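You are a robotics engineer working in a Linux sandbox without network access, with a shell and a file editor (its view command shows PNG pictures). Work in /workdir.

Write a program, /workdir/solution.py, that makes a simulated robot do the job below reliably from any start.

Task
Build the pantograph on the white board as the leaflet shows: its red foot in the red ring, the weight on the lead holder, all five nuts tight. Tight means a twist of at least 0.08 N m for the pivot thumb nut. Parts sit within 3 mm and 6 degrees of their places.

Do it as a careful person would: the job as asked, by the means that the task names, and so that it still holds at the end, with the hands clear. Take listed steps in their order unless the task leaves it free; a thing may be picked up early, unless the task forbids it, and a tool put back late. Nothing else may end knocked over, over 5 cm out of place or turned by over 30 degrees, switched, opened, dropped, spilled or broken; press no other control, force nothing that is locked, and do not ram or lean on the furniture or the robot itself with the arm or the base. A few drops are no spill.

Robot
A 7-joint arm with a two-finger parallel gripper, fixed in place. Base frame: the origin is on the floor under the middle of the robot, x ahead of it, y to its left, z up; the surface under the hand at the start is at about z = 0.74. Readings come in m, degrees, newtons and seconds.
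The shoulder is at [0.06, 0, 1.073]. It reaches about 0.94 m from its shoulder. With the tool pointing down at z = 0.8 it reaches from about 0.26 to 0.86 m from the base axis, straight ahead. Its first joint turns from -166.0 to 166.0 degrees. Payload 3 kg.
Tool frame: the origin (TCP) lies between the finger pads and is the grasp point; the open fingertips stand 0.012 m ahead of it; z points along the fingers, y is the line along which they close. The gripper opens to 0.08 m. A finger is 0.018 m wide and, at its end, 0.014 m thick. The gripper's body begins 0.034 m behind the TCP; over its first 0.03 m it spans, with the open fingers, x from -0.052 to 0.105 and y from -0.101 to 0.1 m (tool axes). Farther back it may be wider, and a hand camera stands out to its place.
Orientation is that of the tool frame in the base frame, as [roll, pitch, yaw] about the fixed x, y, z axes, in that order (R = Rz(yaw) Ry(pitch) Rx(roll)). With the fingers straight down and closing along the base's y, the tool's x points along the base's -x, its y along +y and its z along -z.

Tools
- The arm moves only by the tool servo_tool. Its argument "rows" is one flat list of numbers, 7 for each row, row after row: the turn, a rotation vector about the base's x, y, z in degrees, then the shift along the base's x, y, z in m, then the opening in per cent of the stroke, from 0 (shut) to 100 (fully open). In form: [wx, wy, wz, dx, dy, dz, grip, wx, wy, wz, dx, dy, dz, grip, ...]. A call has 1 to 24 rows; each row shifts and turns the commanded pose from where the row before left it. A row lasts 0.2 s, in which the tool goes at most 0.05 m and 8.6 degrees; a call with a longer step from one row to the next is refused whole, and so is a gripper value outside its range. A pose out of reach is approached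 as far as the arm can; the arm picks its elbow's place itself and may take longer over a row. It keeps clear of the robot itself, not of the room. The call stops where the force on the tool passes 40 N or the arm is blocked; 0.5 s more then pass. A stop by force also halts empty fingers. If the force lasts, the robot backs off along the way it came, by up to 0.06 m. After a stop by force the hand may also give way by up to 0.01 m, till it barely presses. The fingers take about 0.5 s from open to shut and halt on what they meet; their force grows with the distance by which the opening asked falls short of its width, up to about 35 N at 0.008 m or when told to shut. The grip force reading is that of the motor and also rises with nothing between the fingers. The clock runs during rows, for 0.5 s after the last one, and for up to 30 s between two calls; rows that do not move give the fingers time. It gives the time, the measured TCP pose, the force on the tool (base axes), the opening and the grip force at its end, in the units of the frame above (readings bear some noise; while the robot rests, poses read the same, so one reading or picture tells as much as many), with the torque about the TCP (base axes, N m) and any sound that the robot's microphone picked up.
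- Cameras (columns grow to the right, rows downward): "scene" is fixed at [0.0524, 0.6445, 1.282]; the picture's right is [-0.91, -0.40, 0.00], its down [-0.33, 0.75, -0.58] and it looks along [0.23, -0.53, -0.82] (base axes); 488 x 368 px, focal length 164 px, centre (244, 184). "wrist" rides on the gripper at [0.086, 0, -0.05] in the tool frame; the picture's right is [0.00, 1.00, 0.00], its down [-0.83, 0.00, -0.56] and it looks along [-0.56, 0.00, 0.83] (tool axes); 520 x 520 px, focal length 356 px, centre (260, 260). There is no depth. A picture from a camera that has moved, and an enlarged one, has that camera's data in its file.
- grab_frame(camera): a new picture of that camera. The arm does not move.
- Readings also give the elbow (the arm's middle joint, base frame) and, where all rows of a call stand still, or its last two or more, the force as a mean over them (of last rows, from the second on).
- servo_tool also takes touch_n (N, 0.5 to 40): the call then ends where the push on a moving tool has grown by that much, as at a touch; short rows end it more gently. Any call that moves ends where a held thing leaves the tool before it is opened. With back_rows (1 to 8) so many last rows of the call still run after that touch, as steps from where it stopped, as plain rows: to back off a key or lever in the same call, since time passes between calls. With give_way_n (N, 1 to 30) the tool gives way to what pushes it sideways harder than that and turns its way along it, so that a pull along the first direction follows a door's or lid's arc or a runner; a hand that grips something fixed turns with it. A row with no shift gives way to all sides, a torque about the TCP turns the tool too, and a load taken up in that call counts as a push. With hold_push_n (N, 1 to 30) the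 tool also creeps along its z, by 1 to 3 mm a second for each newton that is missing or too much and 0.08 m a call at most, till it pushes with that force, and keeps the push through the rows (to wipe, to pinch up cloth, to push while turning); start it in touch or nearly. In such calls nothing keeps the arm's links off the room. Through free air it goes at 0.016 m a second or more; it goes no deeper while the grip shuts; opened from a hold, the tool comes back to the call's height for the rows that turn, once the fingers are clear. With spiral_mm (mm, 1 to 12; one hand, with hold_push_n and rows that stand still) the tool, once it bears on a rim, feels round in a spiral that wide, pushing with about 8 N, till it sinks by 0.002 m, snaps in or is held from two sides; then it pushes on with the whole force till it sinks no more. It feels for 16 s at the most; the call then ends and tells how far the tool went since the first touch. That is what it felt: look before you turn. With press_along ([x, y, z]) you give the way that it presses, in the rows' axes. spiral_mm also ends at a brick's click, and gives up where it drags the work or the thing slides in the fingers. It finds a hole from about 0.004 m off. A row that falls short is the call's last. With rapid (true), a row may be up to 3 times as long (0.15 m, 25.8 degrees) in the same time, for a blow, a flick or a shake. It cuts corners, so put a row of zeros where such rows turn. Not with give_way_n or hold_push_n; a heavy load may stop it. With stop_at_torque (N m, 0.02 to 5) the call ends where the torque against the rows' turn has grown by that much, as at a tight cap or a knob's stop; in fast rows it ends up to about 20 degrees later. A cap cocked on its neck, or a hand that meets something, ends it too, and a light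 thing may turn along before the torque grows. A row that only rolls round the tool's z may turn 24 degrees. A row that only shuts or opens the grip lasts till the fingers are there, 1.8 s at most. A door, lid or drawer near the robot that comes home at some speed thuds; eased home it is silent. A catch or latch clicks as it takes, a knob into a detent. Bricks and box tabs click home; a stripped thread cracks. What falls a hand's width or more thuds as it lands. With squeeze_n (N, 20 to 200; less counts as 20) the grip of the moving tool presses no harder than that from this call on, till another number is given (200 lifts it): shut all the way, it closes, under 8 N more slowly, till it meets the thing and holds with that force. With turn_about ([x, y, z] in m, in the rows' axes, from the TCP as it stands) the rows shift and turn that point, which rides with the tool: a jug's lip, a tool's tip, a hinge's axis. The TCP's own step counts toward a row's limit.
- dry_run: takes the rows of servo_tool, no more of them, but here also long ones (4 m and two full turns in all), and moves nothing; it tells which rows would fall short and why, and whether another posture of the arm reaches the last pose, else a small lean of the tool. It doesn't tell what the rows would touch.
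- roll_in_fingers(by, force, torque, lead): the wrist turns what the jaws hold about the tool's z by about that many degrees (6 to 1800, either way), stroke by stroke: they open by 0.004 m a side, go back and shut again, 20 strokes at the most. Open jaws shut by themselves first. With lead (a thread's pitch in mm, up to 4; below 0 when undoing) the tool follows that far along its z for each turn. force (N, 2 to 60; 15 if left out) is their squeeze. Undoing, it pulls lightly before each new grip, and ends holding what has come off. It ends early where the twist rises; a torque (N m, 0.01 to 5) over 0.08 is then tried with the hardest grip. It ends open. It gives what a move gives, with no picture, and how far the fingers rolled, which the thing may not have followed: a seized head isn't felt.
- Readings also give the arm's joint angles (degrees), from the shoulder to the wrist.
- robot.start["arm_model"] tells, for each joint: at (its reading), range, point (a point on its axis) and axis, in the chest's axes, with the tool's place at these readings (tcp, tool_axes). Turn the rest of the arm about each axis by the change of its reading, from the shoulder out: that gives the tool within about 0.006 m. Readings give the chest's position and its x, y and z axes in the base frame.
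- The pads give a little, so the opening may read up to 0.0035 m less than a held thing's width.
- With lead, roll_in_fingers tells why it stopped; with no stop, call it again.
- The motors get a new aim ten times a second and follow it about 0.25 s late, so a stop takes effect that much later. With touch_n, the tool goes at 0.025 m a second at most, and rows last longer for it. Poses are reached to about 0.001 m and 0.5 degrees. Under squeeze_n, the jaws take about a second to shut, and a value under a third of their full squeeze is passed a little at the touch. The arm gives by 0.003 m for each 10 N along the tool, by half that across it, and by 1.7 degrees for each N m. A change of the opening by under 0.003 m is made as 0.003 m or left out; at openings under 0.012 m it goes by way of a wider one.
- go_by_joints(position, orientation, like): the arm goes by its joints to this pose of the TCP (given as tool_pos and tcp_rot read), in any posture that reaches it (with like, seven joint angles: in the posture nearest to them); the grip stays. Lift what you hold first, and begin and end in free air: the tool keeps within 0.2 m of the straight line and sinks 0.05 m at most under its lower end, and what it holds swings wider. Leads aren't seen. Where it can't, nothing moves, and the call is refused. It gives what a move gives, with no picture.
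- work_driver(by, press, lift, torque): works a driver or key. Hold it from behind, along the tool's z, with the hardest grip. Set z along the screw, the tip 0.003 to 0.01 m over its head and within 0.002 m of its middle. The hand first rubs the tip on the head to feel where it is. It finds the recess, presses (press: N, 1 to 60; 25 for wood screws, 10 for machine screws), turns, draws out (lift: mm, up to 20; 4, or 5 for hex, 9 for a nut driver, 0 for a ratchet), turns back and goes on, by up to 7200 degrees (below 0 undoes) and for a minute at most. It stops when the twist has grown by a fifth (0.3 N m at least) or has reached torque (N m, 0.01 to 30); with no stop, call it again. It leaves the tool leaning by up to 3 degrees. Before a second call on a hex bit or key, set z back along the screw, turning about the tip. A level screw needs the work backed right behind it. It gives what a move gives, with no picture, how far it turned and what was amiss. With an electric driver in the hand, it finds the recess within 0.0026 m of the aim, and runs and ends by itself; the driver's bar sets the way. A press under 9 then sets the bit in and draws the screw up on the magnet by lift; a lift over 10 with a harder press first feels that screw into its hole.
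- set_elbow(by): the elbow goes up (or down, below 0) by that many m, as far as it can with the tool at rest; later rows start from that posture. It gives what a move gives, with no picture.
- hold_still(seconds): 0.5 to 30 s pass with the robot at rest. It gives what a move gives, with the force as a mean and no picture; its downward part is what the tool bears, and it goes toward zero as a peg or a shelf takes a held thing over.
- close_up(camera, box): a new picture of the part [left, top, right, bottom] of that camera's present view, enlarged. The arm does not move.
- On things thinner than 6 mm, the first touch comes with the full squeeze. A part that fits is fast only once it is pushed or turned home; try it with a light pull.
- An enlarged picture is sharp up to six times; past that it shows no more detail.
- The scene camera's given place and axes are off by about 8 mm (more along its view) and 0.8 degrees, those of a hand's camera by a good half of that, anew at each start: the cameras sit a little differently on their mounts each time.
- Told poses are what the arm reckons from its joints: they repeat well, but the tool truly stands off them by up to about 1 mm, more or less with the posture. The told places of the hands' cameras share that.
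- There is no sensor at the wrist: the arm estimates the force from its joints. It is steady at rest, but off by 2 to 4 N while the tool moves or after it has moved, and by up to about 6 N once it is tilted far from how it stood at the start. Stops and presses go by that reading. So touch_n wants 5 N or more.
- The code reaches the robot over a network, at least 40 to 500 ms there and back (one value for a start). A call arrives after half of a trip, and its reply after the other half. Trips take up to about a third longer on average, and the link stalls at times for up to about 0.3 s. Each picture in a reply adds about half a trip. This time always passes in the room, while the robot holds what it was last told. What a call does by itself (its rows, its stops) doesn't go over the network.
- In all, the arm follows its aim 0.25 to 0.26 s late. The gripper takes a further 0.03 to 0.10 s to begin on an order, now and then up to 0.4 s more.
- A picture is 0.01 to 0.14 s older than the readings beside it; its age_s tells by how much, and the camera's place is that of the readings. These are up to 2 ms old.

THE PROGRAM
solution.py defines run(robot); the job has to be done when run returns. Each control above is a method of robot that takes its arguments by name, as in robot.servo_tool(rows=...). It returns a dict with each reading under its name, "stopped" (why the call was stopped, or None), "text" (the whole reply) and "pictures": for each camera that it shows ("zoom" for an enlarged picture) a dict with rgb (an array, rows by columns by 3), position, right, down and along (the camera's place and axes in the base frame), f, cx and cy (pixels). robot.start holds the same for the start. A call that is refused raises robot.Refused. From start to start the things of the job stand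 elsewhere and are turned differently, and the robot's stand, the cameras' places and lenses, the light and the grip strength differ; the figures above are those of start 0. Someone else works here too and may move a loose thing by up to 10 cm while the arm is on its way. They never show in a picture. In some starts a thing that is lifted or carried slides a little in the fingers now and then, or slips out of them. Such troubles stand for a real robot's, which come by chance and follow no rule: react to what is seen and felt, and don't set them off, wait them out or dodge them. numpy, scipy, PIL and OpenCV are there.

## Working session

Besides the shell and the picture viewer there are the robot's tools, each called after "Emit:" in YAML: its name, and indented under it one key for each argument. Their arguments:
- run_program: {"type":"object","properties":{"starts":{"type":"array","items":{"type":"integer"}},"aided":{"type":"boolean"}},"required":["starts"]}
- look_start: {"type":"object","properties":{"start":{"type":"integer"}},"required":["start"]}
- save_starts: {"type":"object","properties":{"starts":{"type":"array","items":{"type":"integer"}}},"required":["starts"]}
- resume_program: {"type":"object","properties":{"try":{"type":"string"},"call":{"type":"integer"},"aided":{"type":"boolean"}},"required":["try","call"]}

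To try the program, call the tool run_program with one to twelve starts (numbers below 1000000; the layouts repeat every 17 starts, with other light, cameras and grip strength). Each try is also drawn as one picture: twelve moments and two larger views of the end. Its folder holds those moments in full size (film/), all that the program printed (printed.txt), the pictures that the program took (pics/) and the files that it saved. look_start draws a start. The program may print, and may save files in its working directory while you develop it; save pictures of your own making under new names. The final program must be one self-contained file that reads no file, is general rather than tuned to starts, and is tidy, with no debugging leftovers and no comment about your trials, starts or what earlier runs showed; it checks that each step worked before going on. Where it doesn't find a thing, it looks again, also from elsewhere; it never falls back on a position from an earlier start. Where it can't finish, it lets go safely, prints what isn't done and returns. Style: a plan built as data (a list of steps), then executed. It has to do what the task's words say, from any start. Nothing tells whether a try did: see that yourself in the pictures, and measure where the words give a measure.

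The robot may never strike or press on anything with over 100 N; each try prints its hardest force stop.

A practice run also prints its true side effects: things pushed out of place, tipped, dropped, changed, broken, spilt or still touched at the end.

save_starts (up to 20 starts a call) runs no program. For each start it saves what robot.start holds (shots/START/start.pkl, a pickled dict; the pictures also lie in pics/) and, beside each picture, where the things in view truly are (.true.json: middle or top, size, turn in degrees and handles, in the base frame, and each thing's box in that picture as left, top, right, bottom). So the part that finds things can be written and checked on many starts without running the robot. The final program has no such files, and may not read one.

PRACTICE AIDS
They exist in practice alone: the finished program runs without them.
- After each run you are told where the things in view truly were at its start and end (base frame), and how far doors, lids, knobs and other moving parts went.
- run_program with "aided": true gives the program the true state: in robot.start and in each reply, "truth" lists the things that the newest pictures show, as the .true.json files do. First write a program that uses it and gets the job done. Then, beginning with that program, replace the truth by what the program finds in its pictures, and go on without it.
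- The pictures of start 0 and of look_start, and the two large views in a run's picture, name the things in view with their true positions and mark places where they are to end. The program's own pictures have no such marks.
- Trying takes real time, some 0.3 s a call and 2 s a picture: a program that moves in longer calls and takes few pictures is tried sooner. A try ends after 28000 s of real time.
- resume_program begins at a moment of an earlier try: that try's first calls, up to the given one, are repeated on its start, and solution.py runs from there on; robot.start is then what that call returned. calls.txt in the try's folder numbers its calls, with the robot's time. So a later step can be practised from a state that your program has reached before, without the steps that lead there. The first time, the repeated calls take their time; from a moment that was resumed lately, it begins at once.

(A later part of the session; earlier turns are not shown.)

```bash
cd /workdir; cat dev/src/f_spot.py dev/src/g_bench.py
```

```text
# ---------------------------------------------------------------------------------------------
# Spotting parts in wide views
# ---------------------------------------------------------------------------------------------

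SEARCH_LOW, SEARCH_HIGH = np.array([-520.0, -235.0]), np.array([520.0, 240.0])

# Log red over green, green over blue and green, against those of the tray, and their spreads.
COLOURS = {
    "pale": ((0.04, 0.04, -0.1), (0.08, 0.10, 0.7)),
    "dark": ((0.14, -0.06, -0.7), (0.06, 0.08, 0.45)),
    "brass": ((0.08, 0.65, -0.3), (0.15, 0.24, 0.9)),
    "grey": ((-0.11, -0.20, -0.4), (0.055, 0.08, 0.6)),
    "black": ((-0.14, -0.27, -1.4), (0.08, 0.10, 0.4)),
    "blue": ((-0.38, -0.78, -0.9), (0.22, 0.2, 0.7)),
    "red": ((0.8, -0.3, -0.9), (0.3, 0.25, 0.9)),
}


def tones(log):
    return np.stack([log[..., 0] - log[..., 1], log[..., 1] - log[..., 2], log[..., 1]], -1)


def tray_tone(views):
    """The colour of the bare tray, which all other colours are judged against."""
    points = np.concatenate([plane_grid((x, 0), (105, 160), TRAY_Z, 5).reshape(-1, 3) for x in (-320, 320)])
    seen = np.concatenate([tones(sample(v.log, v.project(points)[None])[0])[v.sees(points)] for v in views])
    return np.array([np.median(seen[:, 0]), np.median(seen[:, 1]), np.percentile(seen[:, 2], 70)])


def likeness(log, colour, tone):
    middle, spread = COLOURS[colour]
    return np.exp(-0.5 * (((tones(log) - tone - middle) / spread) ** 2).sum(-1)).astype(np.float32)


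def colour_at(views, points, colour, tone):
    """How like the colour these points are, in the view where they are most like it."""
    values = [likeness(sample(v.log, v.project(points)[None])[0], colour, tone)[v.sees(points)] for v in views]
    return max([float(v.mean()) for v in values if len(v) >= 3], default=0.0)


def overhead(views, shape, tone, step):
    """The views redrawn from above at the height of the shape's top: grid, likeness of colour and edge field."""
    z = TRAY_Z + shape.top
    coarse = plane_grid((SEARCH_LOW + SEARCH_HIGH) / 2, (SEARCH_HIGH - SEARCH_LOW) / 2, z, 10.0).reshape(-1, 3)
    covered = coarse[np.any([view.inside(view.project(coarse)) for view in views], 0)]
    low, high = covered[:, :2].min(0), covered[:, :2].max(0)
    grid = plane_grid((low + high) / 2, (high - low) / 2 + 10, z, step)
    layers, total = 0.0, 1e-6
    for view in views:
        log = sample(view.log, view.project(grid))
        shown = cv2.erode(view.sees(grid).astype(np.float32), np.ones((5, 5), np.uint8))
        weight = (shown * unit(view.eye - grid)[..., 2] ** 8)[..., None].astype(np.float32)
        layers = layers + weight * np.dstack([likeness(log, shape.colour, tone), edge_field(colour_boost(log), 1.0)])
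        total = total + weight
    layers = layers / total
    return grid, layers[..., 0].copy(), layers[..., 1:].copy()


def peaks(score, least, apart, most=12):
    score, found = score.copy(), []
    while len(found) < most and score.max() > least:
        row, column = np.unravel_index(score.argmax(), score.shape)
        found.append((float(score[row, column]), row, column))
        cv2.circle(score, (int(column), int(row)), int(apart), -1.0, -1)
    return found


def spot_round(views, shape, tone):
    """Scores and middles of what looks like this round part, by its colour and its rim."""
    grid, like, field = overhead(views, shape, tone, 1.0)
    radius = shape.width / 2
    x, y = np.meshgrid(*[np.arange(-24.0, 25.0)] * 2)
    distance = np.hypot(x, y) + 1e-6

    def mean_over(image, mask, weights=1.0):
        kernel = (mask * weights / mask.sum()).astype(np.float32)
        return cv2.filter2D(image, -1, kernel, borderType=cv2.BORDER_CONSTANT)

    score = (mean_over(like, (distance < radius - 1) & (distance > 0.4 * radius))
             - mean_over(like, (distance > radius + 5) & (distance < radius + 9)))
    if shape is not HOLDER:
        wanted = doubled(np.dstack([x, y]) / distance[..., None])
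        score += sum(mean_over(field[..., k], np.abs(distance - radius) < 0.8, wanted[..., k]) for k in (0, 1))
    return [(value, grid[row, column], 0.0) for value, row, column in peaks(score, 0.3, 1.5 * radius + 4)]


def spot_bar(views, shape, tone, step=1.5):
    """Scores, middles and bearings of what looks like this bar, by its four edges and its colour."""
    grid, like, field = overhead(views, shape, tone, step)
    length, half = (shape.slabs[-1][1] - shape.slabs[0][0]) / step, shape.width / 2 / step
    rows, columns = like.shape
    size = int(np.hypot(rows, columns))
    best, yaws = np.zeros(like.shape, np.float32), np.zeros(like.shape)
    for yaw in np.arange(0, 180, 180 / length * 1.5):
        warp = cv2.getRotationMatrix2D((columns / 2, rows / 2), yaw, 1.0)
        warp[:, 2] += ((size - columns) / 2, (size - rows) / 2)
        ends = cv2.warpAffine(field @ doubled(towards(yaw)).astype(np.float32), warp, (size, size))
        sides = cv2.blur(-ends, (int(length), 1))
        ends = cv2.blur(ends, (3, int(2 * half)))
        sides = [np.roll(sides, round(k * half), 0) for k in (-1, 1)]
        ends = [np.roll(ends, round(k * length / 2), 1) for k in (-1, 1)]
        inner = cv2.blur(cv2.warpAffine(like, warp, (size, size)), (int(length), int(1.5 * half)))
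        score = (0.4 * sum(sides) + 0.5 * np.minimum(*sides) + 0.3 * sum(ends)) * np.minimum(2 * inner, 1)
        score = cv2.warpAffine(score, warp, (columns, rows), flags=cv2.WARP_INVERSE_MAP | cv2.INTER_LINEAR)
        yaws[score > best] = yaw
        best = np.maximum(best, score)
    return [(value, grid[row, column], yaws[row, column]) for value, row, column in peaks(best, 0.35, 20, 5)]


# ---------------------------------------------------------------------------------------------
# What lies where, and how much room it leaves
# ---------------------------------------------------------------------------------------------

STOCK = {LONG_DARK: 1, LONG_PALE: 1, SHORT_DARK: 1, SHORT_PALE: 1, HOLDER: 1, WEIGHT: 1, WASHER: 4, NUT: 5}
JUST_HANDLED, GOOD_FIT = 3.0, 0.62
LEAST_SCORE = {"pale": 0.6, "dark": 0.6, "blue": 0.3, "grey": 0.7, "black": 0.7, "brass": 0.5}

# How a bar may lie: its rolls and pitches, the range along the line of sight, and the doubt about its roll.
BAR_POSTURES = [((0,), (-4, 0, 4), 22, 1), ((-20, 0, 20), range(-21, 22, 3), 40, 10),
                ((-76, -62, -42, 42, 62, 76, 90), range(-12, 13, 3), 40, 10)]

# What is fixed to the kit's tray and board: middle, half size and top.
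STAND = np.array([-315.0, 110.0])
PEGS = [np.array([-385.0, y]) for y in (-105, -45, 15, 75)]
PEG_SHOULDER = -2.0
FIXTURES = [((-250, -95), (20, 5), -2), ((250, -80), (20, 5), 11), ((250, 75), (20, 5), 11),
            ((315, -25), (20, 5), 2), ((315, -95), (20, 5), 2), ((-201, 0), (6, 18), 0), ((201, 0), (6, 18), 0),
            (STAND, (12, 12), 23), (POST, (9, 9), 8), (POST, (2.5, 2.5), 20), (RING, (8, 8), 4),
            *[(peg, (3, 3), 3) for peg in PEGS]]
WRIST_BOXES = [((-27, -101, -100), (27, 101, -34)), ((-52, -22, -100), (0, 22, -46)),
               ((0, -25, -100), (98, 25, -48)), ((0, -25, -100), (113, 25, -58)), ((-55, -55, -260), (55, 55, -100))]


def hand_boxes(opening):
    half = opening / 2
    fingers = [((-wide, half + inner, top), (wide, half + outer, tip)) for inner, outer, wide, top, tip in FINGER_BOXES]
    others = [((low[0], -high[1], low[2]), (high[0], -low[1], high[2])) for low, high in fingers]
    return np.array(fingers + others + WRIST_BOXES, float)


def corners_of(boxes):
    picks = np.array([[i, j, k] for i in (0, 1) for j in (0, 1) for k in (0, 1)], bool)
    return np.where(picks, boxes[:, None, 1], boxes[:, None, 0])


def fixed_points():
    points = [box_points((x - a, y - b, TRAY_Z), (x + a, y + b, top), 4.0) for (x, y), (a, b), top in FIXTURES]
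    for (a, b), z in ((BOARD_HALF, 0.0), (TRAY_HALF, TRAY_Z)):
        points += [np.linspace((s * a, -b, z), (s * a, b, z), 60) for s in (-1, 1)]
        points += [np.linspace((-a, s * b, z), (a, s * b, z), 150) for s in (-1, 1)]
    return np.concatenate(points)


def room_behind(points):
    """Distance to the space behind the tray, which is left to the leaflet and whatever else lies there."""
    x, y, z = np.moveaxis(points, -1, 0)
    leaflet = np.max([0.9 * (176 + 0.5 * (z - TABLE_Z) - y), z - 260, x - 290, -380 - x], 0)
    return np.minimum(leaflet, np.maximum(174 - y, z - 25))


def room(frame, boxes, obstacles):
    """For each box that rides on the frame, its distance to the floor or the nearest obstacle."""
    corners = apply(frame, corners_of(boxes))
    free = np.minimum(corners[..., 2] - floor_at(corners), room_behind(corners)).min(1)
    local = apply(inverse(frame), obstacles)
    local = local[((local > boxes[:, 0].min(0) - 30) & (local < boxes[:, 1].max(0) + 30)).all(1)]
    outside = np.maximum(np.maximum(boxes[:, None, 0] - local, local - boxes[:, None, 1]), 0)
    return np.minimum(free, np.sqrt((outside ** 2).sum(-1).min(1, initial=900.0)))


@dataclass(eq=False)
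class Part:
    shape: Shape
    place: np.ndarray
    score: float = 1.0
    fitted: bool = False

    @property
    def middle(self):
        return apply(self.place, self.shape.middle)

    @property
    def tilt(self):
        return angle_between(self.place[:3, 2], UP)

    def covers(self, point, margin):
        """Whether the point lies over or under the part."""
        outline = apply(self.place, self.shape.hull())
        return np.linalg.norm(outline[:, :2] - point[:2], axis=1).min() < margin


def strays(shape, place, goal):
    """How far the part's two ends lie from where the goal has them, along the goal's axes."""
    ends = np.outer((0, 2), shape.middle)
    local = apply(inverse(goal) @ place, ends)
    if shape is SHORT_DARK:
        local[:, :2] = local[np.argsort(local[:, 0]), :2]
    return local - ends


def resting_height(shape, xy):
    """Height of a round part's underside where it stands upright."""
    if shape is WASHER and min(np.linalg.norm(xy - peg) for peg in PEGS) < 4:
        return PEG_SHOULDER
    return float(floor_at(xy))


def sinking(shape, place):
    """The cost of a pose that reaches under the floor."""
    outside = apply(place, shape.hull())
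    return float(np.clip(0.1 * ((floor_at(outside) - outside[:, 2]).max() - 1.5), 0, 0.25))


def marks_seen(views, shape, place, tone):
    return sum(colour_at(views, apply(place, ring(x, radius, z)), colour, tone)
               for x, radius, z, colour in shape.marks) / max(len(shape.marks), 1)


def fit_bar(views, shape, middle, yaw, tone, stages=3):
    """The pose of a bar that lies about there, and its agreement with the views: level, aslant or on its side."""
    fits = []
    for rolls, pitches, along, free in BAR_POSTURES[:stages]:
        doubt = [8, 8, 8, free, 3, 3]
        guesses = [posed(shape, middle, turn([0, 0, yaw]) @ turn([0, pitch, 0]) @ turn([roll, 0, 0]))
                   for roll in rolls for pitch in pitches]
        first = locate(views, shape, guesses, 5, along, doubt, step=2.0, tries=2 + len(rolls))[0]
        for flip in ((0, 0, 0), (0, 0, 180), (180, 0, 0), (0, 180, 0)):
            place = moved(first, np.array(shape.middle), np.r_[0, 0, 0, flip])
            if place[2, 2] < (0 if shape is SHORT_DARK else -0.7):
                continue
            offsets = np.outer(np.arange(-60.0, 60.1), place[:3, 0])
            scores = sum(edge_scores(view, shape, place, offsets, 1.0) for view in views)
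            for _, _, index in peaks(scores[None] + 1.0, 0.0, 4, 2):
                there = refine(views, shape, shifted(place, offsets[index]), doubt, (2.5, 1.6, 1.0, 0.6, 0.4))
                score = agreement(views, shape, there)
                merit = score + 0.5 * marks_seen(views, shape, there, tone) - 0.004 * free - sinking(shape, there)
                fits.append((merit, score, there))
        _, score, place = max(fits, key=lambda fit: fit[0])
        if score > GOOD_FIT:
            break
    return place, score


def lying_holders(view, middle, tone):
    """Poses of the holder lying along whatever is blue about there, either way round."""
    grid = plane_grid(middle, (70, 70), floor_at(middle) + HOLDER.width / 2, 1.0)
    blue = grid[(likeness(sample(view.log, view.project(grid)), "blue", tone) > 0.3) & view.sees(grid)]
    if len(blue) < 100:
        return []
    centre = np.median(blue, axis=0)
    along = np.linalg.eigh(np.cov(blue.T))[1][:, -1]
    axes = [turn(swing * UP) @ unit(side * along + slope * UP)
            for side in (-1, 1) for swing in (-6, 0, 6) for slope in (-0.3, -0.15, 0, 0.15, 0.3)]
    return [pose(centre - shift * axis, upright(axis)) for axis in axes for shift in (26, 38)]


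def fit_round(views, shape, guess, tone):
    """The pose of a round part that lies about there, any way up, and its agreement with the views."""
    middle, fits = apply(guess, shape.middle), []

    def pointing(axes):
        return [posed(shape, middle, upright(axis)) for axis in axes]

    slanting = pointing(axis for axis in all_directions(150) if shape in (NUT, HOLDER) or axis[2] > -0.1)
    lying = lying_holders(views[0], middle, tone) if shape is HOLDER else []
    for guesses, along, free in ((pointing([UP]), 16, 5), (pointing([-UP] * (shape is NUT)), 16, 5),
                                 (lying, 20, 10), (slanting, 36, 20)):
        if guesses and (len(guesses) == 1 or max(fit for fit, _ in fits) < 0.75):
            place, fit = locate(views, shape, guesses, 8, along, [5, 5, 5, free, free, 1], tries=6)
            fits.append((fit - sinking(shape, place) - 0.06 * (free > 10), place))
    fit, place = max(fits, key=lambda entry: entry[0])
    middle, axis = apply(place, shape.middle), place[:3, 2]
    if shape in (WASHER, WEIGHT) and axis[2] < 0:
        axis = -axis
    if abs(axis[2]) > np.cos(np.radians(12)) and shape is not HOLDER:
        axis = np.sign(axis[2]) * UP
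    place = posed(shape, middle, upright(axis))
    rest = resting_height(shape, middle[:2])
    if axis[2] == 1 and abs(place[2, 3] - rest) < 3:
        place = refine(views, shape, flat_pose(middle, rest), [2, 2, 0.01, 0.01, 0.01, 0.01])
    return place, fit


class Bench:
    """The parts as last seen."""

    def __init__(self):
        self.parts, self.dismissed, self.tone, self.fixed = [], [], None, fixed_points()

    def loose(self, shape):
        return [part for part in self.parts if part.shape is shape and not part.fitted]

    def likeliest(self, shape):
        def merit(part):
            return part.score - sum(other.shape is shape and np.linalg.norm(other.middle - part.middle) < 15
                                    for other in self.dismissed)

        return max(self.loose(shape), key=merit, default=None)

    def dismiss(self, part):
        self.parts = [other for other in self.parts if other is not part]
        self.dismissed.append(part)

    def is_double(self, part):
        """Whether what was taken for a loose part is one that has been fitted."""
        return any(p.fitted and np.linalg.norm(p.middle - part.middle) < 6 for p in self.parts if p.shape is part.shape)

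    def confirm(self, part):
        """Drops what was taken for another part in the same place."""
        self.parts = [other for other in self.parts if other is part or other.fitted or other.shape.slabs
                      or part.shape.slabs or np.linalg.norm((other.middle - part.middle)[:2]) > 11]

    def obstacles(self, without=None):
        return np.concatenate([self.fixed] + [apply(p.place, p.shape.hull()) for p in self.parts if p is not without])

    def in_front_of(self, part):
        """The shapes and poses of the parts that may hide some of this one."""
        return [(p.shape, p.place) for p in self.parts if p is not part and (p.fitted or p.shape.slabs or p.shape is HOLDER)
                and np.linalg.norm(p.middle - part.middle) < 250]

    def explained(self, views, shape, score, middle, yaw):
        """Whether something known accounts for what was spotted there."""
        if shape.slabs:
            return any(p.shape.slabs and p.shape.colour == shape.colour
                       and sum(p.covers(middle + s * towards(yaw), 5) for s in (-45, -15, 15, 45)) > 2 for p in self.parts)
        known = [(p.shape, p.place) for p in self.parts
                 if not p.shape.slabs and (p.fitted or p.shape is shape or p.score > score + 0.3)]
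        known += [(SLEEVE, p.place @ pose((2 * PITCH, 0, -19))) for p in self.parts if p.shape is LONG_DARK]
        eye = max((view.eye for view in views), key=lambda eye: unit(eye - middle)[2])
        return room_behind(middle) < -5 or any(
            other.hides(apply(inverse(place), eye), apply(inverse(place), [middle + 0.1 * (middle - eye)]), -1.0)[0]
            for other, place in known + [(POST_SEAT, flat_pose(POST, 0))])

    def note_bar(self, views, shape):
        """Notes the bar where it fits the views best. It is taken to lie aslant only if it fits nowhere level."""
        spots = [(middle - BAR_THICK / 2 * UP, yaw) for score, middle, yaw in spot_bar(views, shape, self.tone)
                 if score > LEAST_SCORE[shape.colour] and not self.explained(views, shape, score, middle, yaw)]
        best = Part(shape, None, 0.45)
        for stages in (1, len(BAR_POSTURES)):
            for middle, yaw in spots[:3]:
                if best.score < GOOD_FIT:
                    best = max(best, Part(shape, *fit_bar(views, shape, middle, yaw, self.tone, stages)),
                               key=lambda part: part.score)
        if best.place is not None:
            self.parts = [p for p in self.parts if p.shape is not shape] + [best]

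    def take_stock(self, views, shapes=tuple(STOCK)):
        """Forgets the loose parts of these shapes that the views should show, and notes those that they do."""
        self.parts = [p for p in self.parts if p.fitted or p.shape not in shapes
                      or not any(view.sees(apply(p.place, p.shape.hull(20.0)), 12).all() for view in views)]
        shapes = [s for s in shapes if sum(p.fitted and p.shape is s for p in self.parts) < STOCK[s]]
        for shape in (s for s in shapes if s.slabs):
            self.note_bar(views, shape)
        spotted = [(*spot, shape) for shape in shapes if not shape.slabs for spot in spot_round(views, shape, self.tone)]
        if HOLDER in shapes:
            spotted.append((LEAST_SCORE["blue"], np.array([*STAND, TRAY_Z + HOLDER.top]), 0.0, HOLDER))
        for score, middle, yaw, shape in sorted(spotted, key=lambda spot: -spot[0]):
            if score >= LEAST_SCORE[shape.colour] and not self.explained(views, shape, score, middle, yaw):
                self.parts.append(Part(shape, flat_pose(middle, resting_height(shape, middle[:2])), score))
```

```bash
cd /workdir; cat dev/src/h_plan.py dev/src/j_run.py dev/debug.py
```

```text
# ---------------------------------------------------------------------------------------------
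# Choosing where the hand goes
# ---------------------------------------------------------------------------------------------

FLOOR_GAP = 1.3
LEANS = (0, 12, -12, 22, -20, 32, -27, 42, 50)
LEAN_RANGES = ((-38, 54), (-33, 50), (-28, 46), (-22, 42), (-12, 36))


def crowding(arm, tool, opening, obstacles):
    """The cost of a pose: endless where the hand cannot go, small where it has room."""
    if not arm.reaches(tool):
        return np.inf
    free = room(tool, hand_boxes(opening), obstacles)
    if free[:4].min() < 0.4 or free[4:].min() < 3:
        return np.inf
    lean = angle_between(tool[:3, 2], -UP)
    return (np.exp(-free[:4] / 2.5).sum() + np.exp(-free[4:] / 6).sum() + lean / 60
            + (abs(arm.wrist_turn(tool) - 45) / 150) ** 4)


def above_floor(tool, opening):
    """The pose, lifted if the fingertips would not clear the floor."""
    tips = apply(tool, corners_of(hand_boxes(opening)[:4])).reshape(-1, 3)
    return raised(tool, max(0.0, FLOOR_GAP - (tips[:, 2] - floor_at(tips)).min()))


def grasps(part, leans):
    """Poses and openings with which the hand could take the part."""
    shape, axis = part.shape, part.place[:3, 2]
    if shape.slabs:
        holds = [(side * part.place[:3, 1], apply(part.place, (PITCH / 2 + side * offset, 0, BAR_THICK / 2)), cost)
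                 for side in (-1, 1) for offset, cost in ((18, 0), (12, 0.2), (24, 0.3), (0, 0.6), (36, 0.8))]
    else:
        level = unit(np.cross(axis, UP)) if 1 < part.tilt < 179 else unit(np.cross(axis, (1, 0, 0)))
        closings = [turn(angle * axis) @ level for angle in range(0, 360, 15)]
        holds = [(closing, part.middle, 3 * abs(closing[2])) for closing in closings if abs(closing[2]) < 0.3]
    for closing, point, cost in holds:
        down = -axis if shape.slabs else unit(closing[2] * closing - UP)
        for lean in leans:
            along = turn(lean * closing) @ down
            axes = np.array([np.cross(closing, along), closing, along]).T
            overreach = max(0.0, FINGERTIP * np.sin(np.radians(lean)) - 9 * np.cos(np.radians(lean)))
            tool = pose(point + shape.grip * UP - overreach * unit(along * [1, 1, 0]), axes)
            for spare, tight in ((13, 0), (7, 0.4)):
                lifted = above_floor(tool, shape.width + spare)
                x, _, z = apply(inverse(lifted), point)
                if abs(x) < 8 and z < 11.6:
                    yield lifted, shape.width + spare, cost + tight + 0.15 * (lifted[2, 3] - tool[2, 3])


def squeezes(bar):
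    """Poses and openings with which the hand could swing a fitted bar, the farther from its pivot the better."""
    for share in (0.75, 0.65, 0.3):
        point = apply(bar.place, (2 * share * bar.shape.middle[0], 0, BAR_THICK / 2 + bar.shape.grip))
        for swing in (0, 180):
            for lean in LEANS[:5]:
                tool = pose(point, hand_rotation(bearing(bar.place[:3, 0]) + swing, lean))
                yield above_floor(tool, 42), 42, 3 * (1 - share)


def placings(shape, goal, hold):
    """Tool poses that put the held part at the goal, turned any way that its shape allows."""
    if shape.slabs:
        turns = [np.eye(4)] + [flat_pose((PITCH, 0), 0, 180)] * (shape is SHORT_DARK)
    elif angle_between(hold[:3, 2], -UP) > shape.most_lean:
        turns = []
    else:
        turns = [flat_pose((0, 0), 0, angle) for angle in range(0, 360, 15)]
    return [(goal @ change @ inverse(hold), 0.0) for change in turns]


def set_downs(shape, spot, hold, heading):
    """Tool poses that put the held part down on the spot, and the cost of the tilt that each leaves it with."""
    level = np.degrees(np.arctan2(hold[0, 2], -hold[2, 2]))
    for lean in {float(np.clip(level, low, high)) for low, high in LEAN_RANGES}:
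        for swing in (0, 45, -45, 90, -90, 135, 180, 225):
            tool = pose(rotation=hand_rotation(heading + swing, lean))
            place = tool @ hold
            offset = np.array([*spot, float(floor_at(spot)) + 0.3]) - apply(place, shape.middle) * [1, 1, 0]
            tool = shifted(tool, offset - apply(place, shape.hull())[:, 2].min() * UP)
            tilt = angle_between(place[:3, 2], UP)
            yield above_floor(tool, shape.width + 10), min(tilt, 20) / 6 + tilt / 25 + 3 * (tilt > 45) + max(0, tilt - 92) / 2


def best_of(arm, options, opening, obstacles):
    """The cost and the pose of the best among pairs of a pose and its own cost."""
    best = (np.inf, None)
    for tool, cost in sorted(options, key=lambda option: option[1]):
        if cost >= best[0]:
            break
        best = min(best, (cost + crowding(arm, tool, opening, obstacles), tool), key=lambda option: option[0])
    return best


def choose_grasp(arm, part, options, endings, obstacles):
    """The grasp that does best, together with one of the endings that it allows if there are any, or None."""
    takes = [(cost + crowding(arm, tool, opening, obstacles), tool, opening) for tool, opening, cost in options]
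    best, chosen = np.inf, None
    for cost, tool, opening in sorted(takes, key=lambda take: take[0]):
        if cost >= best - 0.3:
            break
        if endings:
            cost += best_of(arm, endings(inverse(tool) @ part.place), part.shape.width + 8, obstacles)[0]
        if cost < best:
            best, chosen = cost, (tool, opening)
    return chosen


def free_spot(arm, near, obstacles):
    """A place on the tray with room all round, in easy reach."""
    spots = np.concatenate([plane_grid((x, 0), (90, 130), TRAY_Z, 10).reshape(-1, 3) for x in (-315, 315)])
    raised_points = obstacles[obstacles[:, 2] > TRAY_Z + 1]

    def merit(spot):
        free = np.linalg.norm(raised_points[:, :2] - spot[:2], axis=1).min()
        far = np.linalg.norm(apply(arm.kit, spot)[:2] - SHOULDER[:2])
        return min(free, 70) - 0.03 * np.linalg.norm(spot - near) - 0.4 * max(0, far - 640, 420 - far)

    return max(spots, key=merit)[:2]


def centred(shape, hold):
    """The hold once the pads have centred the part; a round part's y axis is laid along their line."""
    across = np.array([0.0, np.sign(hold[1, 1]) if shape.slabs else 1.0, 0.0])
    axis = unit(hold[:3, 2] * [1, 0, 1])
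    rotation = np.array([np.cross(across, axis), across, axis]).T
    point = apply(inverse(hold), (0, 0, 0)) * [1, 0, 0] if shape.slabs else np.array(shape.middle, float)
    return squared(shape, pose(apply(hold, point) * [1, 0, 1] - rotation @ point, rotation))


def squared(shape, hold):
    """The hold, with a flat round part that is all but square to the fingers taken as just so."""
    if shape in DISCS and angle_between(hold[:3, 2], -UP) < 3:
        return pose(hold[:3, 3], hand_rotation(0))
    return hold


# ---------------------------------------------------------------------------------------------
# The plan
# ---------------------------------------------------------------------------------------------

@dataclass(frozen=True, eq=False)
class Fit:
    """A step that puts one part in its place."""
    name: str
    shape: Shape
    seat: Shape           # what the part goes onto
    sites: tuple          # where its one or two seats stand
    height: float         # of its underside once it is home
    travel: float         # how far it slides down its seats
    enough: float         # how near to home the hand has to bring it
    drop: float = 0.3     # how far above home it is let go
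    yaw: float = 0.0      # where a bar with one seat points

    def goal(self, seats=None):
        """The part's pose on seats that stand at these places."""
        seats = self.sites if seats is None else seats
        if len(seats) == 1:
            return flat_pose(seats[0], self.height, self.yaw)
        along = unit(seats[1] - seats[0])
        return flat_pose((seats[0] + seats[1] - PITCH * along) / 2, self.height, bearing(along))

    def carries(self, part):
        """Whether the part is on this step's seats; a nut may be anywhere on its thread."""
        off = np.abs(strays(self.shape, part.place, self.goal()))
        aside = [2, 4] if self.shape.slabs and len(self.sites) == 1 else 8 if self.shape is NUT else 5
        return ((np.linalg.norm(off[:, :2], axis=1) < aside).all()
                and off[:, 2].max() < (self.enough if self.shape is NUT else 2.8))

    def is_done(self, builder):
        return self in builder.placed

    def carry_out(self, builder):
        builder.fit(self)


@dataclass(eq=False)
class Check:
    """A step that looks the work over and sets the bars straight."""
    name: str
    slack: float          # how far a bar's end may lie beside its place
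    passed: bool = False

    def is_done(self, builder):
        return self.passed

    def carry_out(self, builder):
        builder.review(self.slack)
        self.passed = True


def make_plan():
    studs = {"left": LEFT, "top": APEX, "right": RIGHT, "red": RING}
    slant = bearing(APEX - POST)
    return [
        Fit("long pale bar on the post", LONG_PALE, POST_SEAT, (POST,), 8, 12, 8, yaw=slant),
        Fit("short pale bar with its red foot in the ring", SHORT_PALE, RING_SEAT, (RING,), 8, 4, 2.2, yaw=slant),
        *[Fit(f"washer on the {name} stud", WASHER, BARE_STUD, (xy,), 15, 16, 12, 5.0) for name, xy in studs.items()],
        Fit("long dark bar on the top and right studs", LONG_DARK, WASHER_STUD, (APEX, RIGHT), 19, 12, 8),
        Fit("short dark bar on the left and red studs", SHORT_DARK, WASHER_STUD, (LEFT, RING), 19, 12, 8),
        Fit("nut tight on the post", NUT, POST_TIP, (POST,), 15, 5, 6.5),
        *[Fit(f"nut tight on the {name} stud", NUT, STUD_TIP, (xy,), 26, 5, 6.5) for name, xy in studs.items()],
        Check("bars straight on their outline", 1.3),
        Fit("lead holder in the sleeve", HOLDER, SLEEVE, (LEAD,), 0, 37, 12, 1.0),
        Fit("weight on the lead holder", WEIGHT, HOLDER_TOP, (LEAD,), 57.5, 22.5, 14, 1.0),
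        Check("everything in its place", 2.2),
    ]


ATTEMPTS = 10


def execute(builder, plan):
    """Takes the first step that is not done, till none is left. After a trouble it first puts things in order."""
    failures, trouble = Counter(), None
    while step := next((step for step in plan if not step.is_done(builder)), None):
        if failures[step] == ATTEMPTS:
            raise Trouble(f"{ATTEMPTS} attempts failed")
        print("STEP", step.name, file=_log)  #DBG
        try:
            if trouble:
                builder.get_clear()
                stuck = isinstance(trouble, Disturbed) or failures[step] % 4 == 3
                if stuck or isinstance(trouble, BadHold):
                    builder.put_back()
                if stuck and builder.placed:
                    builder.review(1.5)
            step.carry_out(builder)
            trouble = None
        except (Trouble, ValueError, builder.arm.robot.Refused) as error:
            import traceback; isinstance(error, ValueError) and traceback.print_exc()  #DBG
            print(f"{step.name}: {error}")
            print("TROUBLE", error, file=_log)  #DBG
            trouble = error
            failures[step] += 1


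def run(robot):
    builder, plan = Builder(robot), make_plan()
    spy(robot, builder)  #DBG
    try:
        find_board(builder.arm)
        builder.survey(TRAY_ENDS)
        execute(builder, plan)
    except (Trouble, robot.Refused) as trouble:
        print("Giving up:", trouble)
    finally:
        for step in plan:
            if not step.is_done(builder):
                print("Not done:", step.name)
                break  #DBG
        for action in (builder.put_back, builder.put_down_here, builder.get_clear):
            with suppress(Trouble, robot.Refused):
                action()
import pickle, os, copy
_log = open('trace.txt', 'w', buffering=1) if __name__ != 'lib' else None
_spy = dict(truth=[], worker=None, n=0, calls=0)
np.set_printoptions(suppress=True, linewidth=200)
def trace(control, arguments, reply):
    a = {k: (len(v) // 7 if k == 'rows' else v) for k, v in arguments.items()}
    extra = [l for l in reply['text'].splitlines() if not l.startswith(('t:', 'tool_pos', 'tcp_rot', 'wrist_force', 'ft_torque', 'gripper_width', 'grasp_force', 'joint angles', 'elbow', 'joints allow', 'chest', 'mean force'))]
    w = _spy['worker']
    p = (inverse(w.arm.kit) @ w.arm.measured) if w else tool_pose(reply)
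    print('   #', _spy['calls'], reply['t'], control, a, p[:3, 3].round(1), 'h%.1f l%.1f' % (heading_of(p), angle_between(p[:3, 2], -UP)), 'F', reply['wrist_force'], 'T', reply['ft_torque'], 'w', reply['gripper_width'], reply['grasp_force'], 'q', *[round(reply['joint angles'][k]) for k in (0, 2, 6)], ' | '.join(extra), file=_log, flush=True)
def overlay(view, items, gamma=0.75):
    im = (255 * (view.rgb / 255.) ** gamma).astype('u1')
    for shape, place in items:
        for p in view.project(visible_edges(view, shape, place)[1]):
            cv2.circle(im, (int(p[0] * 16), int(p[1] * 16)), 20, (0, 255, 255), -1, cv2.LINE_AA, 4)
    return im
def spy(robot, worker):
    _spy['worker'] = worker
    for nm in ('grab_frame', 'close_up', 'servo_tool', 'roll_in_fingers', 'hold_still', 'dry_run', 'go_by_joints', 'set_elbow'):
        def wrapf(f):
            def g(**kw):
                _spy['calls'] += 1
                r = f(**kw)
                if r.get('truth'): _spy['truth'] = r['truth']
                return r
            return g
        setattr(robot, nm, wrapf(getattr(robot, nm)))
_names = {'long pale bar': 'long pale bar', 'short pale bar': 'short pale bar', 'long dark bar': 'long dark bar', 'short dark bar': 'short dark bar', 'washer': 'nylon washer', 'nut': 'pivot thumb nut', 'weight': 'ring weight', 'lead holder': 'lead holder'}
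_centres = {'long pale bar': (120, 0, 7.5), 'short pale bar': (60, 0, 7.5), 'long dark bar': (121, 0, -0.5), 'short dark bar': (60, 0, 3.5), 'washer': (0, 0, 2), 'nut': (0, 0, 6), 'weight': (0, 0, 6), 'lead holder': (0, 0, 40)}
def _truth(shape, place):
    w = _spy['worker']
    if shape.name not in _names or not w: return ''
    c = apply(place, _centres[shape.name])
    ts = [(apply(inverse(w.arm.kit), 1000 * np.array(t['centre'])), t) for t in _spy['truth'] if t['name'] == _names[shape.name]]
    if not ts: return ''
    p, t = min(ts, key=lambda e: np.linalg.norm(e[0] - c))
    return ' ERR %s' % (c - p).round(1) + (' yaw %.2f' % wrap(2 * (bearing(place[:3, 0]) + bearing(w.arm.kit[:3, 0]) - t['yaw'])) .__truediv__(2) if shape.slabs else '') + ' tilt %s' % t.get('tilt') + (' turn %s' % t.get('yaw') if shape is NUT else '')
def report(tag, part, fit, views, before=None):
    _spy['n'] += 1
    s = '%03d %s %s fit %.2f at %s yaw %.2f tilt %.1f' % (_spy['n'], tag, part.shape.name, fit, part.place[:3, 3].round(1), bearing(part.place[:3, 0]), part.tilt)
    if before is not None:
        d = inverse(before) @ part.place; m = np.array(part.shape.middle, float)
        s += ' d %s %s' % ((apply(d, m) - m).round(2), turn_of(d[:3, :3]).round(2))
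    print(s + _truth(part.shape, part.place), file=_log)
    cv2.imwrite('o%03d.jpg' % _spy['n'], np.hstack([cv2.resize(overlay(v, [(part.shape, part.place)]), (520, 520)) for v in views])[..., ::-1])
    keep = []
    for v in views:
        keep.append(dict(rgb=cv2.imencode('.png', v.rgb)[1], f=v.focal, c=v.centre, camera=v.camera, tool=v.tool, opening=v.opening, blockers=[(a.name, b) for a, b in v.blockers]))
    pickle.dump(dict(tag=tag, shape=part.shape.name, place=part.place, before=before, fit=fit, views=keep, truth=_spy['truth'], kit=_spy['worker'].arm.kit, tone=_spy['worker'].bench.tone), open('r%03d.pkl' % _spy['n'], 'wb'))
def report_hover(w, goal):
    d = inverse(goal) @ w.arm.tool @ w.hold
    print('hover miss', d[:3, 3].round(2), turn_of(d[:3, :3]).round(2), file=_log)
def state_of(w):
    a = {k: v for k, v in w.arm.__dict__.items() if k not in ('robot', 'reply')}
    return dict(arm=a, parts=[(p.shape.name, p.place, p.score, p.fitted) for p in w.bench.parts], tone=w.bench.tone, held=w.bench.parts.index(w.held) if w.held else None, hold=w.hold, calls=_spy['calls'])
def restore(robot, state):
    shapes = {s.name: s for s in STOCK}
    if 'wrist' not in robot.start.get('pictures', {}):
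        robot.start['pictures'] = robot.grab_frame(camera='wrist')['pictures']
    w = Builder(robot); spy(robot, w)
    w.arm.__dict__.update(state['arm']); _spy['calls'] = state['calls']
    w.bench.parts = [Part(shapes[n], p, s, f) for n, p, s, f in state['parts']]; w.bench.tone = state['tone']
    if state['held'] is not None: w.held, w.hold = w.bench.parts[state['held']], state['hold']
    return w
def report_tight(w, nut):
    w.arm.photo(nut.middle, 20)
    print('TIGHT' + _truth(NUT, nut.place), file=_log)
```

```bash
cd /workdir; sed -n 1,270p dev/src/i_work.py
```

```text
# ---------------------------------------------------------------------------------------------
# Moving, looking at parts and taking them
# ---------------------------------------------------------------------------------------------

TRAY_ENDS = [(-320, 70), (-320, -90), (320, -90), (320, 70)]
FULL_SQUEEZE, LIGHT_SQUEEZE = 200, 25
WHOLE_KIT = [(-400, -130), (-400, 90), (-150, 50), (-150, -110), (150, -110), (150, 50), (400, 90), (400, -130)]


class Handler:
    """Handles one loose part at a time."""

    def __init__(self, robot):
        self.arm, self.bench = Arm(robot), Bench()
        self.held, self.hold, self.taken_from, self.taken_with = None, None, None, None
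        self.pads_aside = 0.0

    # -- Moving ---------------------------------------------------------------------------------

    def clearance(self, tool, obstacles):
        free = room(tool, hand_boxes(self.arm.opening), obstacles).min()
        return min(free, room(tool @ self.hold, self.held.shape.boxes(), obstacles).min()) if self.held else free

    def check_hold(self, stopped=None):
        """Raises if the fingers have lost their part, which is then looked for under them."""
        if self.held and (abs(self.arm.width - self.held.shape.width) > 4.5 or "left" in (stopped or "")):
            part, self.held = self.held, None
            part.place = self.arm.tool @ self.hold
            part.place = raised(part.place, floor_at(part.middle) + part.shape.top / 2 - part.middle[2])
            part.score = JUST_HANDLED
            raise Trouble(f"the {part.shape.name} is not in the fingers")

    def go(self, *targets, **options):
        """A move that has to arrive, with whatever is held."""
        stopped = self.arm.move(*targets, **options)
        self.check_hold(stopped)
        shift, twist = gap(self.arm.tool, targets[-1])
        if stopped or np.linalg.norm(shift) > 5 or np.linalg.norm(twist) > 3:
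            raise Trouble(f"the hand did not get there: {stopped or 'out of reach'}")

    def rise(self, height, step=10.0):
        self.check_hold(self.arm.move(raised(self.arm.aim, height), step=step))

    def lower(self, tool, touch):
        """Goes down to the pose till it touches. Returns how far above the pose it ends."""
        stopped = self.arm.move(tool, step=3.0, touch_n=touch)
        self.check_hold(stopped)
        return self.arm.tool[2, 3] - tool[2, 3] if stopped else 0.0

    def travel(self, goal):
        """Goes up, across and down, no higher than it takes to clear everything."""
        start, obstacles = self.arm.aim, self.bench.obstacles(self.held)
        for lift in (0, 10, 20, 35, 55, 80, 120, 180, 260):
            level = min(start[2, 3], goal[2, 3]) + lift
            first, last = (raised(tool, max(0.0, level - tool[2, 3])) for tool in (start, goal))
            straight = self.arm.between(first, last, 15.0, 4.0)
            bulges = np.sin(np.pi * np.arange(1, len(straight) + 1) / len(straight))
            for inward in (0, 60, 130, -60):
                way = [shifted(tool, -inward * bulge * towards(self.arm.outward(tool[:3, 3])))
                       for tool, bulge in zip(straight, bulges)]
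                if all(self.arm.reaches(tool, 12) and self.clearance(tool, obstacles) > 10 for tool in [first] + way):
                    if first[2, 3] > start[2, 3] + 1:
                        self.go(first, step=25.0)
                    self.go(*way[::-2][::-1])
                    if last[2, 3] > goal[2, 3] + 1:
                        self.go(goal, step=15.0)
                    return
        raise Trouble("there is no free way for the hand")

    def look(self, point, distance, leans, avoid=(), border=None):
        """A picture of the point from the first viewpoint with room, turned well away from the headings to avoid."""
        arm, obstacles = self.arm, self.bench.obstacles()
        if arm.swivel > 80:
            self.travel(pose((0, -60, 300), hand_rotation(arm.outward((0, -60)))))
            arm.untwist()
        headings = [arm.outward(point) + swing for swing in (0, 45, -45, 90, -85, 135, 180)]
        headings = [h for h in headings if all(abs(wrap(h - other)) > 50 for other in avoid)]
        headings.sort(key=lambda h: abs(arm.wrist_turn(pose(point, hand_rotation(h))) - arm.wrist_turn(arm.aim)))
        for farther in (0, 40, 90):
            for lean in leans:
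                for heading in headings:
                    tool = arm.looking(point, distance + farther, heading, lean)
                    if arm.reaches(tool) and self.clearance(tool, obstacles) > 15:
                        self.travel(tool)
                        arm.lift_elbow()
                        return arm.photo() if border is None else arm.photo(point, border)
        raise Trouble("there is no viewpoint within reach")

    def standing_off(self, tool, offset, obstacles):
        """The pose shifted along its own axes, or as near to that as there is room and reach."""
        for share in (1.0, 0.5, 0.0):
            for lift in range(0, 61, 6):
                goal = raised(tool @ pose(np.multiply(offset, (share, share, 1))), lift)
                if self.arm.reaches(goal) and self.clearance(goal, obstacles) > 10:
                    return goal
        return raised(tool, 45)

    def home_in(self, tool):
        """Goes to the pose, and once more if the arm misses it by more than it usually does."""
        for _ in range(3):
            self.go(tool, step=12.0)
            shift, twist = gap(self.arm.tool, tool)
            if np.linalg.norm(shift[:2]) < 0.7 and abs(twist[2]) < 0.35:
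                break

    def get_clear(self):
        """Rises clear of everything; empty fingers open first."""
        if not self.held and self.arm.width < 60:
            self.arm.grip(max(self.arm.width + 6, 20.0))
        if self.arm.tool[2, 3] < 100:
            self.rise(110 - self.arm.tool[2, 3])

    # -- Finding --------------------------------------------------------------------------------

    def survey(self, centres):
        self.arm.grip(80.0)
        views = [self.look(np.array([*centre, TRAY_Z]), 330, (28, 18, 8, -4)) for centre in centres]
        if self.bench.tone is None:
            self.bench.tone = tray_tone(views)
        self.bench.take_stock(views)
        print("stock", [(p.shape.name, round(p.score, 1), *p.middle[:2].round().astype(int).tolist()) for p in self.bench.parts if not p.fitted], file=_log)  #DBG

    def find(self, shape):
        """A loose part of this shape, measured from close by. Looks ever farther round where none is at hand."""
        last = self.bench.likeliest(shape)
        nearby = [last.middle[:2] + [0, y] for y in (-40, 40)] if last else TRAY_ENDS
        for centres in (None, nearby, WHOLE_KIT, TRAY_ENDS):
            if centres:
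                self.survey(centres)
            for _ in range(len(self.bench.loose(shape)) + 1):
                part = self.bench.likeliest(shape)
                part = part and self.inspect(part)
                if part:
                    return part
        raise Trouble(f"no {shape.name} was found")

    def inspect(self, part):
        """Looks at the part from two sides. Returns it as it lies now, or None."""
        shape, bench = part.shape, self.bench
        self.arm.grip(80.0)
        size = np.ptp(shape.hull(), axis=0).max()
        above = self.look(part.middle, 170 + 0.5 * size, (30, 20, 10, 0, -10))
        bench.parts.remove(part)
        bench.take_stock([above], [s for s in STOCK if s is shape or not s.slabs])
        near = [p for p in bench.loose(shape) if np.linalg.norm((p.middle - part.middle)[:2]) < 130]
        if near:
            part = min(near, key=lambda p: np.linalg.norm(p.middle - part.middle))
        else:
            bench.parts.append(part)
        yaw = bearing(part.place[:3, 0])
        avoid = [yaw, yaw + 180] if shape.slabs else [heading_of(above.tool)]
        views = [above, self.look(part.middle, 140 + 0.4 * size, (0, 12, -10, 24), avoid, 0.5 * size + 25)]
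        for view in views:
            view.blockers = bench.in_front_of(part)
        if shape.slabs:
            part.place, fit = fit_bar(views, shape, part.middle, yaw, bench.tone)
        else:
            part.place, fit = fit_round(views, shape, part.place, bench.tone)
        report("inspect", part, fit, views)  #DBG
        if fit < (0.5 if near else 0.6) or bench.is_double(part):
            bench.dismiss(part)
            return None
        bench.confirm(part)
        return part

    # -- Taking and letting go ------------------------------------------------------------------

    def reach_for(self, part, grasp, opening):
        """Looks at the part once more, and lowers the open fingers round it."""
        arm, shape = self.arm, part.shape
        hold = inverse(grasp) @ part.place
        arm.grip(opening)
        self.travel(self.standing_off(grasp, (-50, 0, -70), self.bench.obstacles()))
        arm.lift_elbow()
        view = arm.photo(apply(part.place, shape.hull(20.0)), 8)
        view.blockers = self.bench.in_front_of(part)
        place, fit = locate_near([view], shape, part.place, (4, 4, 0), [2, 2, 0.3, 0.2, 0.2, 1])
        report("before grasp", Part(shape, place), fit, [view], part.place)  #DBG
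        if fit < 0.45:
            raise Trouble(f"the {shape.name} is no longer where it was")
        part.place = place
        grasp = above_floor(place @ inverse(hold) @ pose((0, -self.pads_aside, 0)), opening)
        self.travel(raised(grasp, 40 if shape is HOLDER else 25))
        self.home_in(raised(grasp, 14))
        if self.lower(grasp, 8) > 1.5:
            raise Trouble(f"the fingers met something beside the {shape.name}")

    def take(self, part, grasp, opening):
        self.reach_for(part, grasp, opening)
        self.arm.grip(0.0, squeeze_n=FULL_SQUEEZE)
        self.held, self.taken_from, self.taken_with = part, part.place, self.arm.tool
        self.hold = centred(part.shape, inverse(self.arm.tool) @ part.place)
        self.check_hold()
        self.rise(45 if part.shape is HOLDER else 18, 6.0)
        self.look_in_hand()
        if not part.shape.slabs:
            self.pads_aside = float(np.clip(apply(self.hold, part.shape.middle)[1], -1, 1))

    def look_in_hand(self):
        """Measures how the part sits in the fingers. Returns by how many degrees it has turned there."""
        shape, before = self.held.shape, self.hold
        view = self.arm.photo(apply(self.arm.tool @ before, shape.hull(20.0)), 10)
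        place, fit = locate_in_hand(view, shape, before)
        report("in hand", Part(shape, place), fit, [view], view.tool @ before)  #DBG
        if fit < 0.5:
            raise BadHold(f"the {shape.name} is not seen in the fingers")
        self.hold = squared(shape, inverse(view.tool) @ place)
        return angle_between(before[:3, 2], self.hold[:3, 2])

    def let_go(self):
        part, self.held = self.held, None
        part.place, part.score = self.arm.tool @ self.hold, JUST_HANDLED
        self.arm.grip(part.shape.width + 8)
        self.rise(45)

    def put_down(self, tool):
        self.travel(raised(tool, 45 if self.held.shape is HOLDER else 18))
        self.lower(tool, 6)
        self.let_go()

    def put_back(self):
        """Puts down what is held: a small part on a free spot, any other where it was taken."""
        if not self.held:
            return
        shape, obstacles = self.held.shape, self.bench.obstacles(self.held)
        if shape in DISCS:
            spot = free_spot(self.arm, self.arm.tool[:3, 3], obstacles)
            options = set_downs(shape, spot, self.hold, self.arm.outward(spot))
        else:
            options = [(above_floor(raised(self.taken_from @ inverse(self.hold), 0.5), shape.width + 8), 0.0)]
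        tool = best_of(self.arm, options, shape.width + 8, obstacles)[1]
        self.put_down(self.taken_with if tool is None else tool)

    def put_down_here(self):
        if self.held:
            self.lower(raised(self.arm.aim, TABLE_Z - self.arm.aim[2, 3]), 6)
            self.let_go()

    def restage(self, part):
        """Moves a round part to a free spot within easy reach, and turns it as near to upright as the hand can."""
        arm, obstacles = self.arm, self.bench.obstacles(part)
        spot = free_spot(arm, part.middle, obstacles)

        def endings(hold):
            return set_downs(part.shape, spot, hold, arm.outward(spot))

        grasp = choose_grasp(arm, part, grasps(part, LEANS), endings, obstacles)
        if grasp is None:
            self.bench.dismissed.append(part)
            raise Trouble(f"the hand has no room to take the {part.shape.name}")
        self.take(part, *grasp)
        tool = best_of(arm, endings(self.hold), part.shape.width + 8, obstacles)[1]
        if tool is None:
            raise BadHold(f"the hand has no room to put the {part.shape.name} down")
        self.put_down(tool)


# ---------------------------------------------------------------------------------------------
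# Fitting parts and checking the work
# ---------------------------------------------------------------------------------------------

THREAD_PITCH, TIGHT = 1.0, 0.12
STROKE_FROM, STROKE_TO = 190.0, -85.0


class Builder(Handler):
    """Fits the parts and keeps track of the steps that are done."""

    def __init__(self, robot):
        super().__init__(robot)
```

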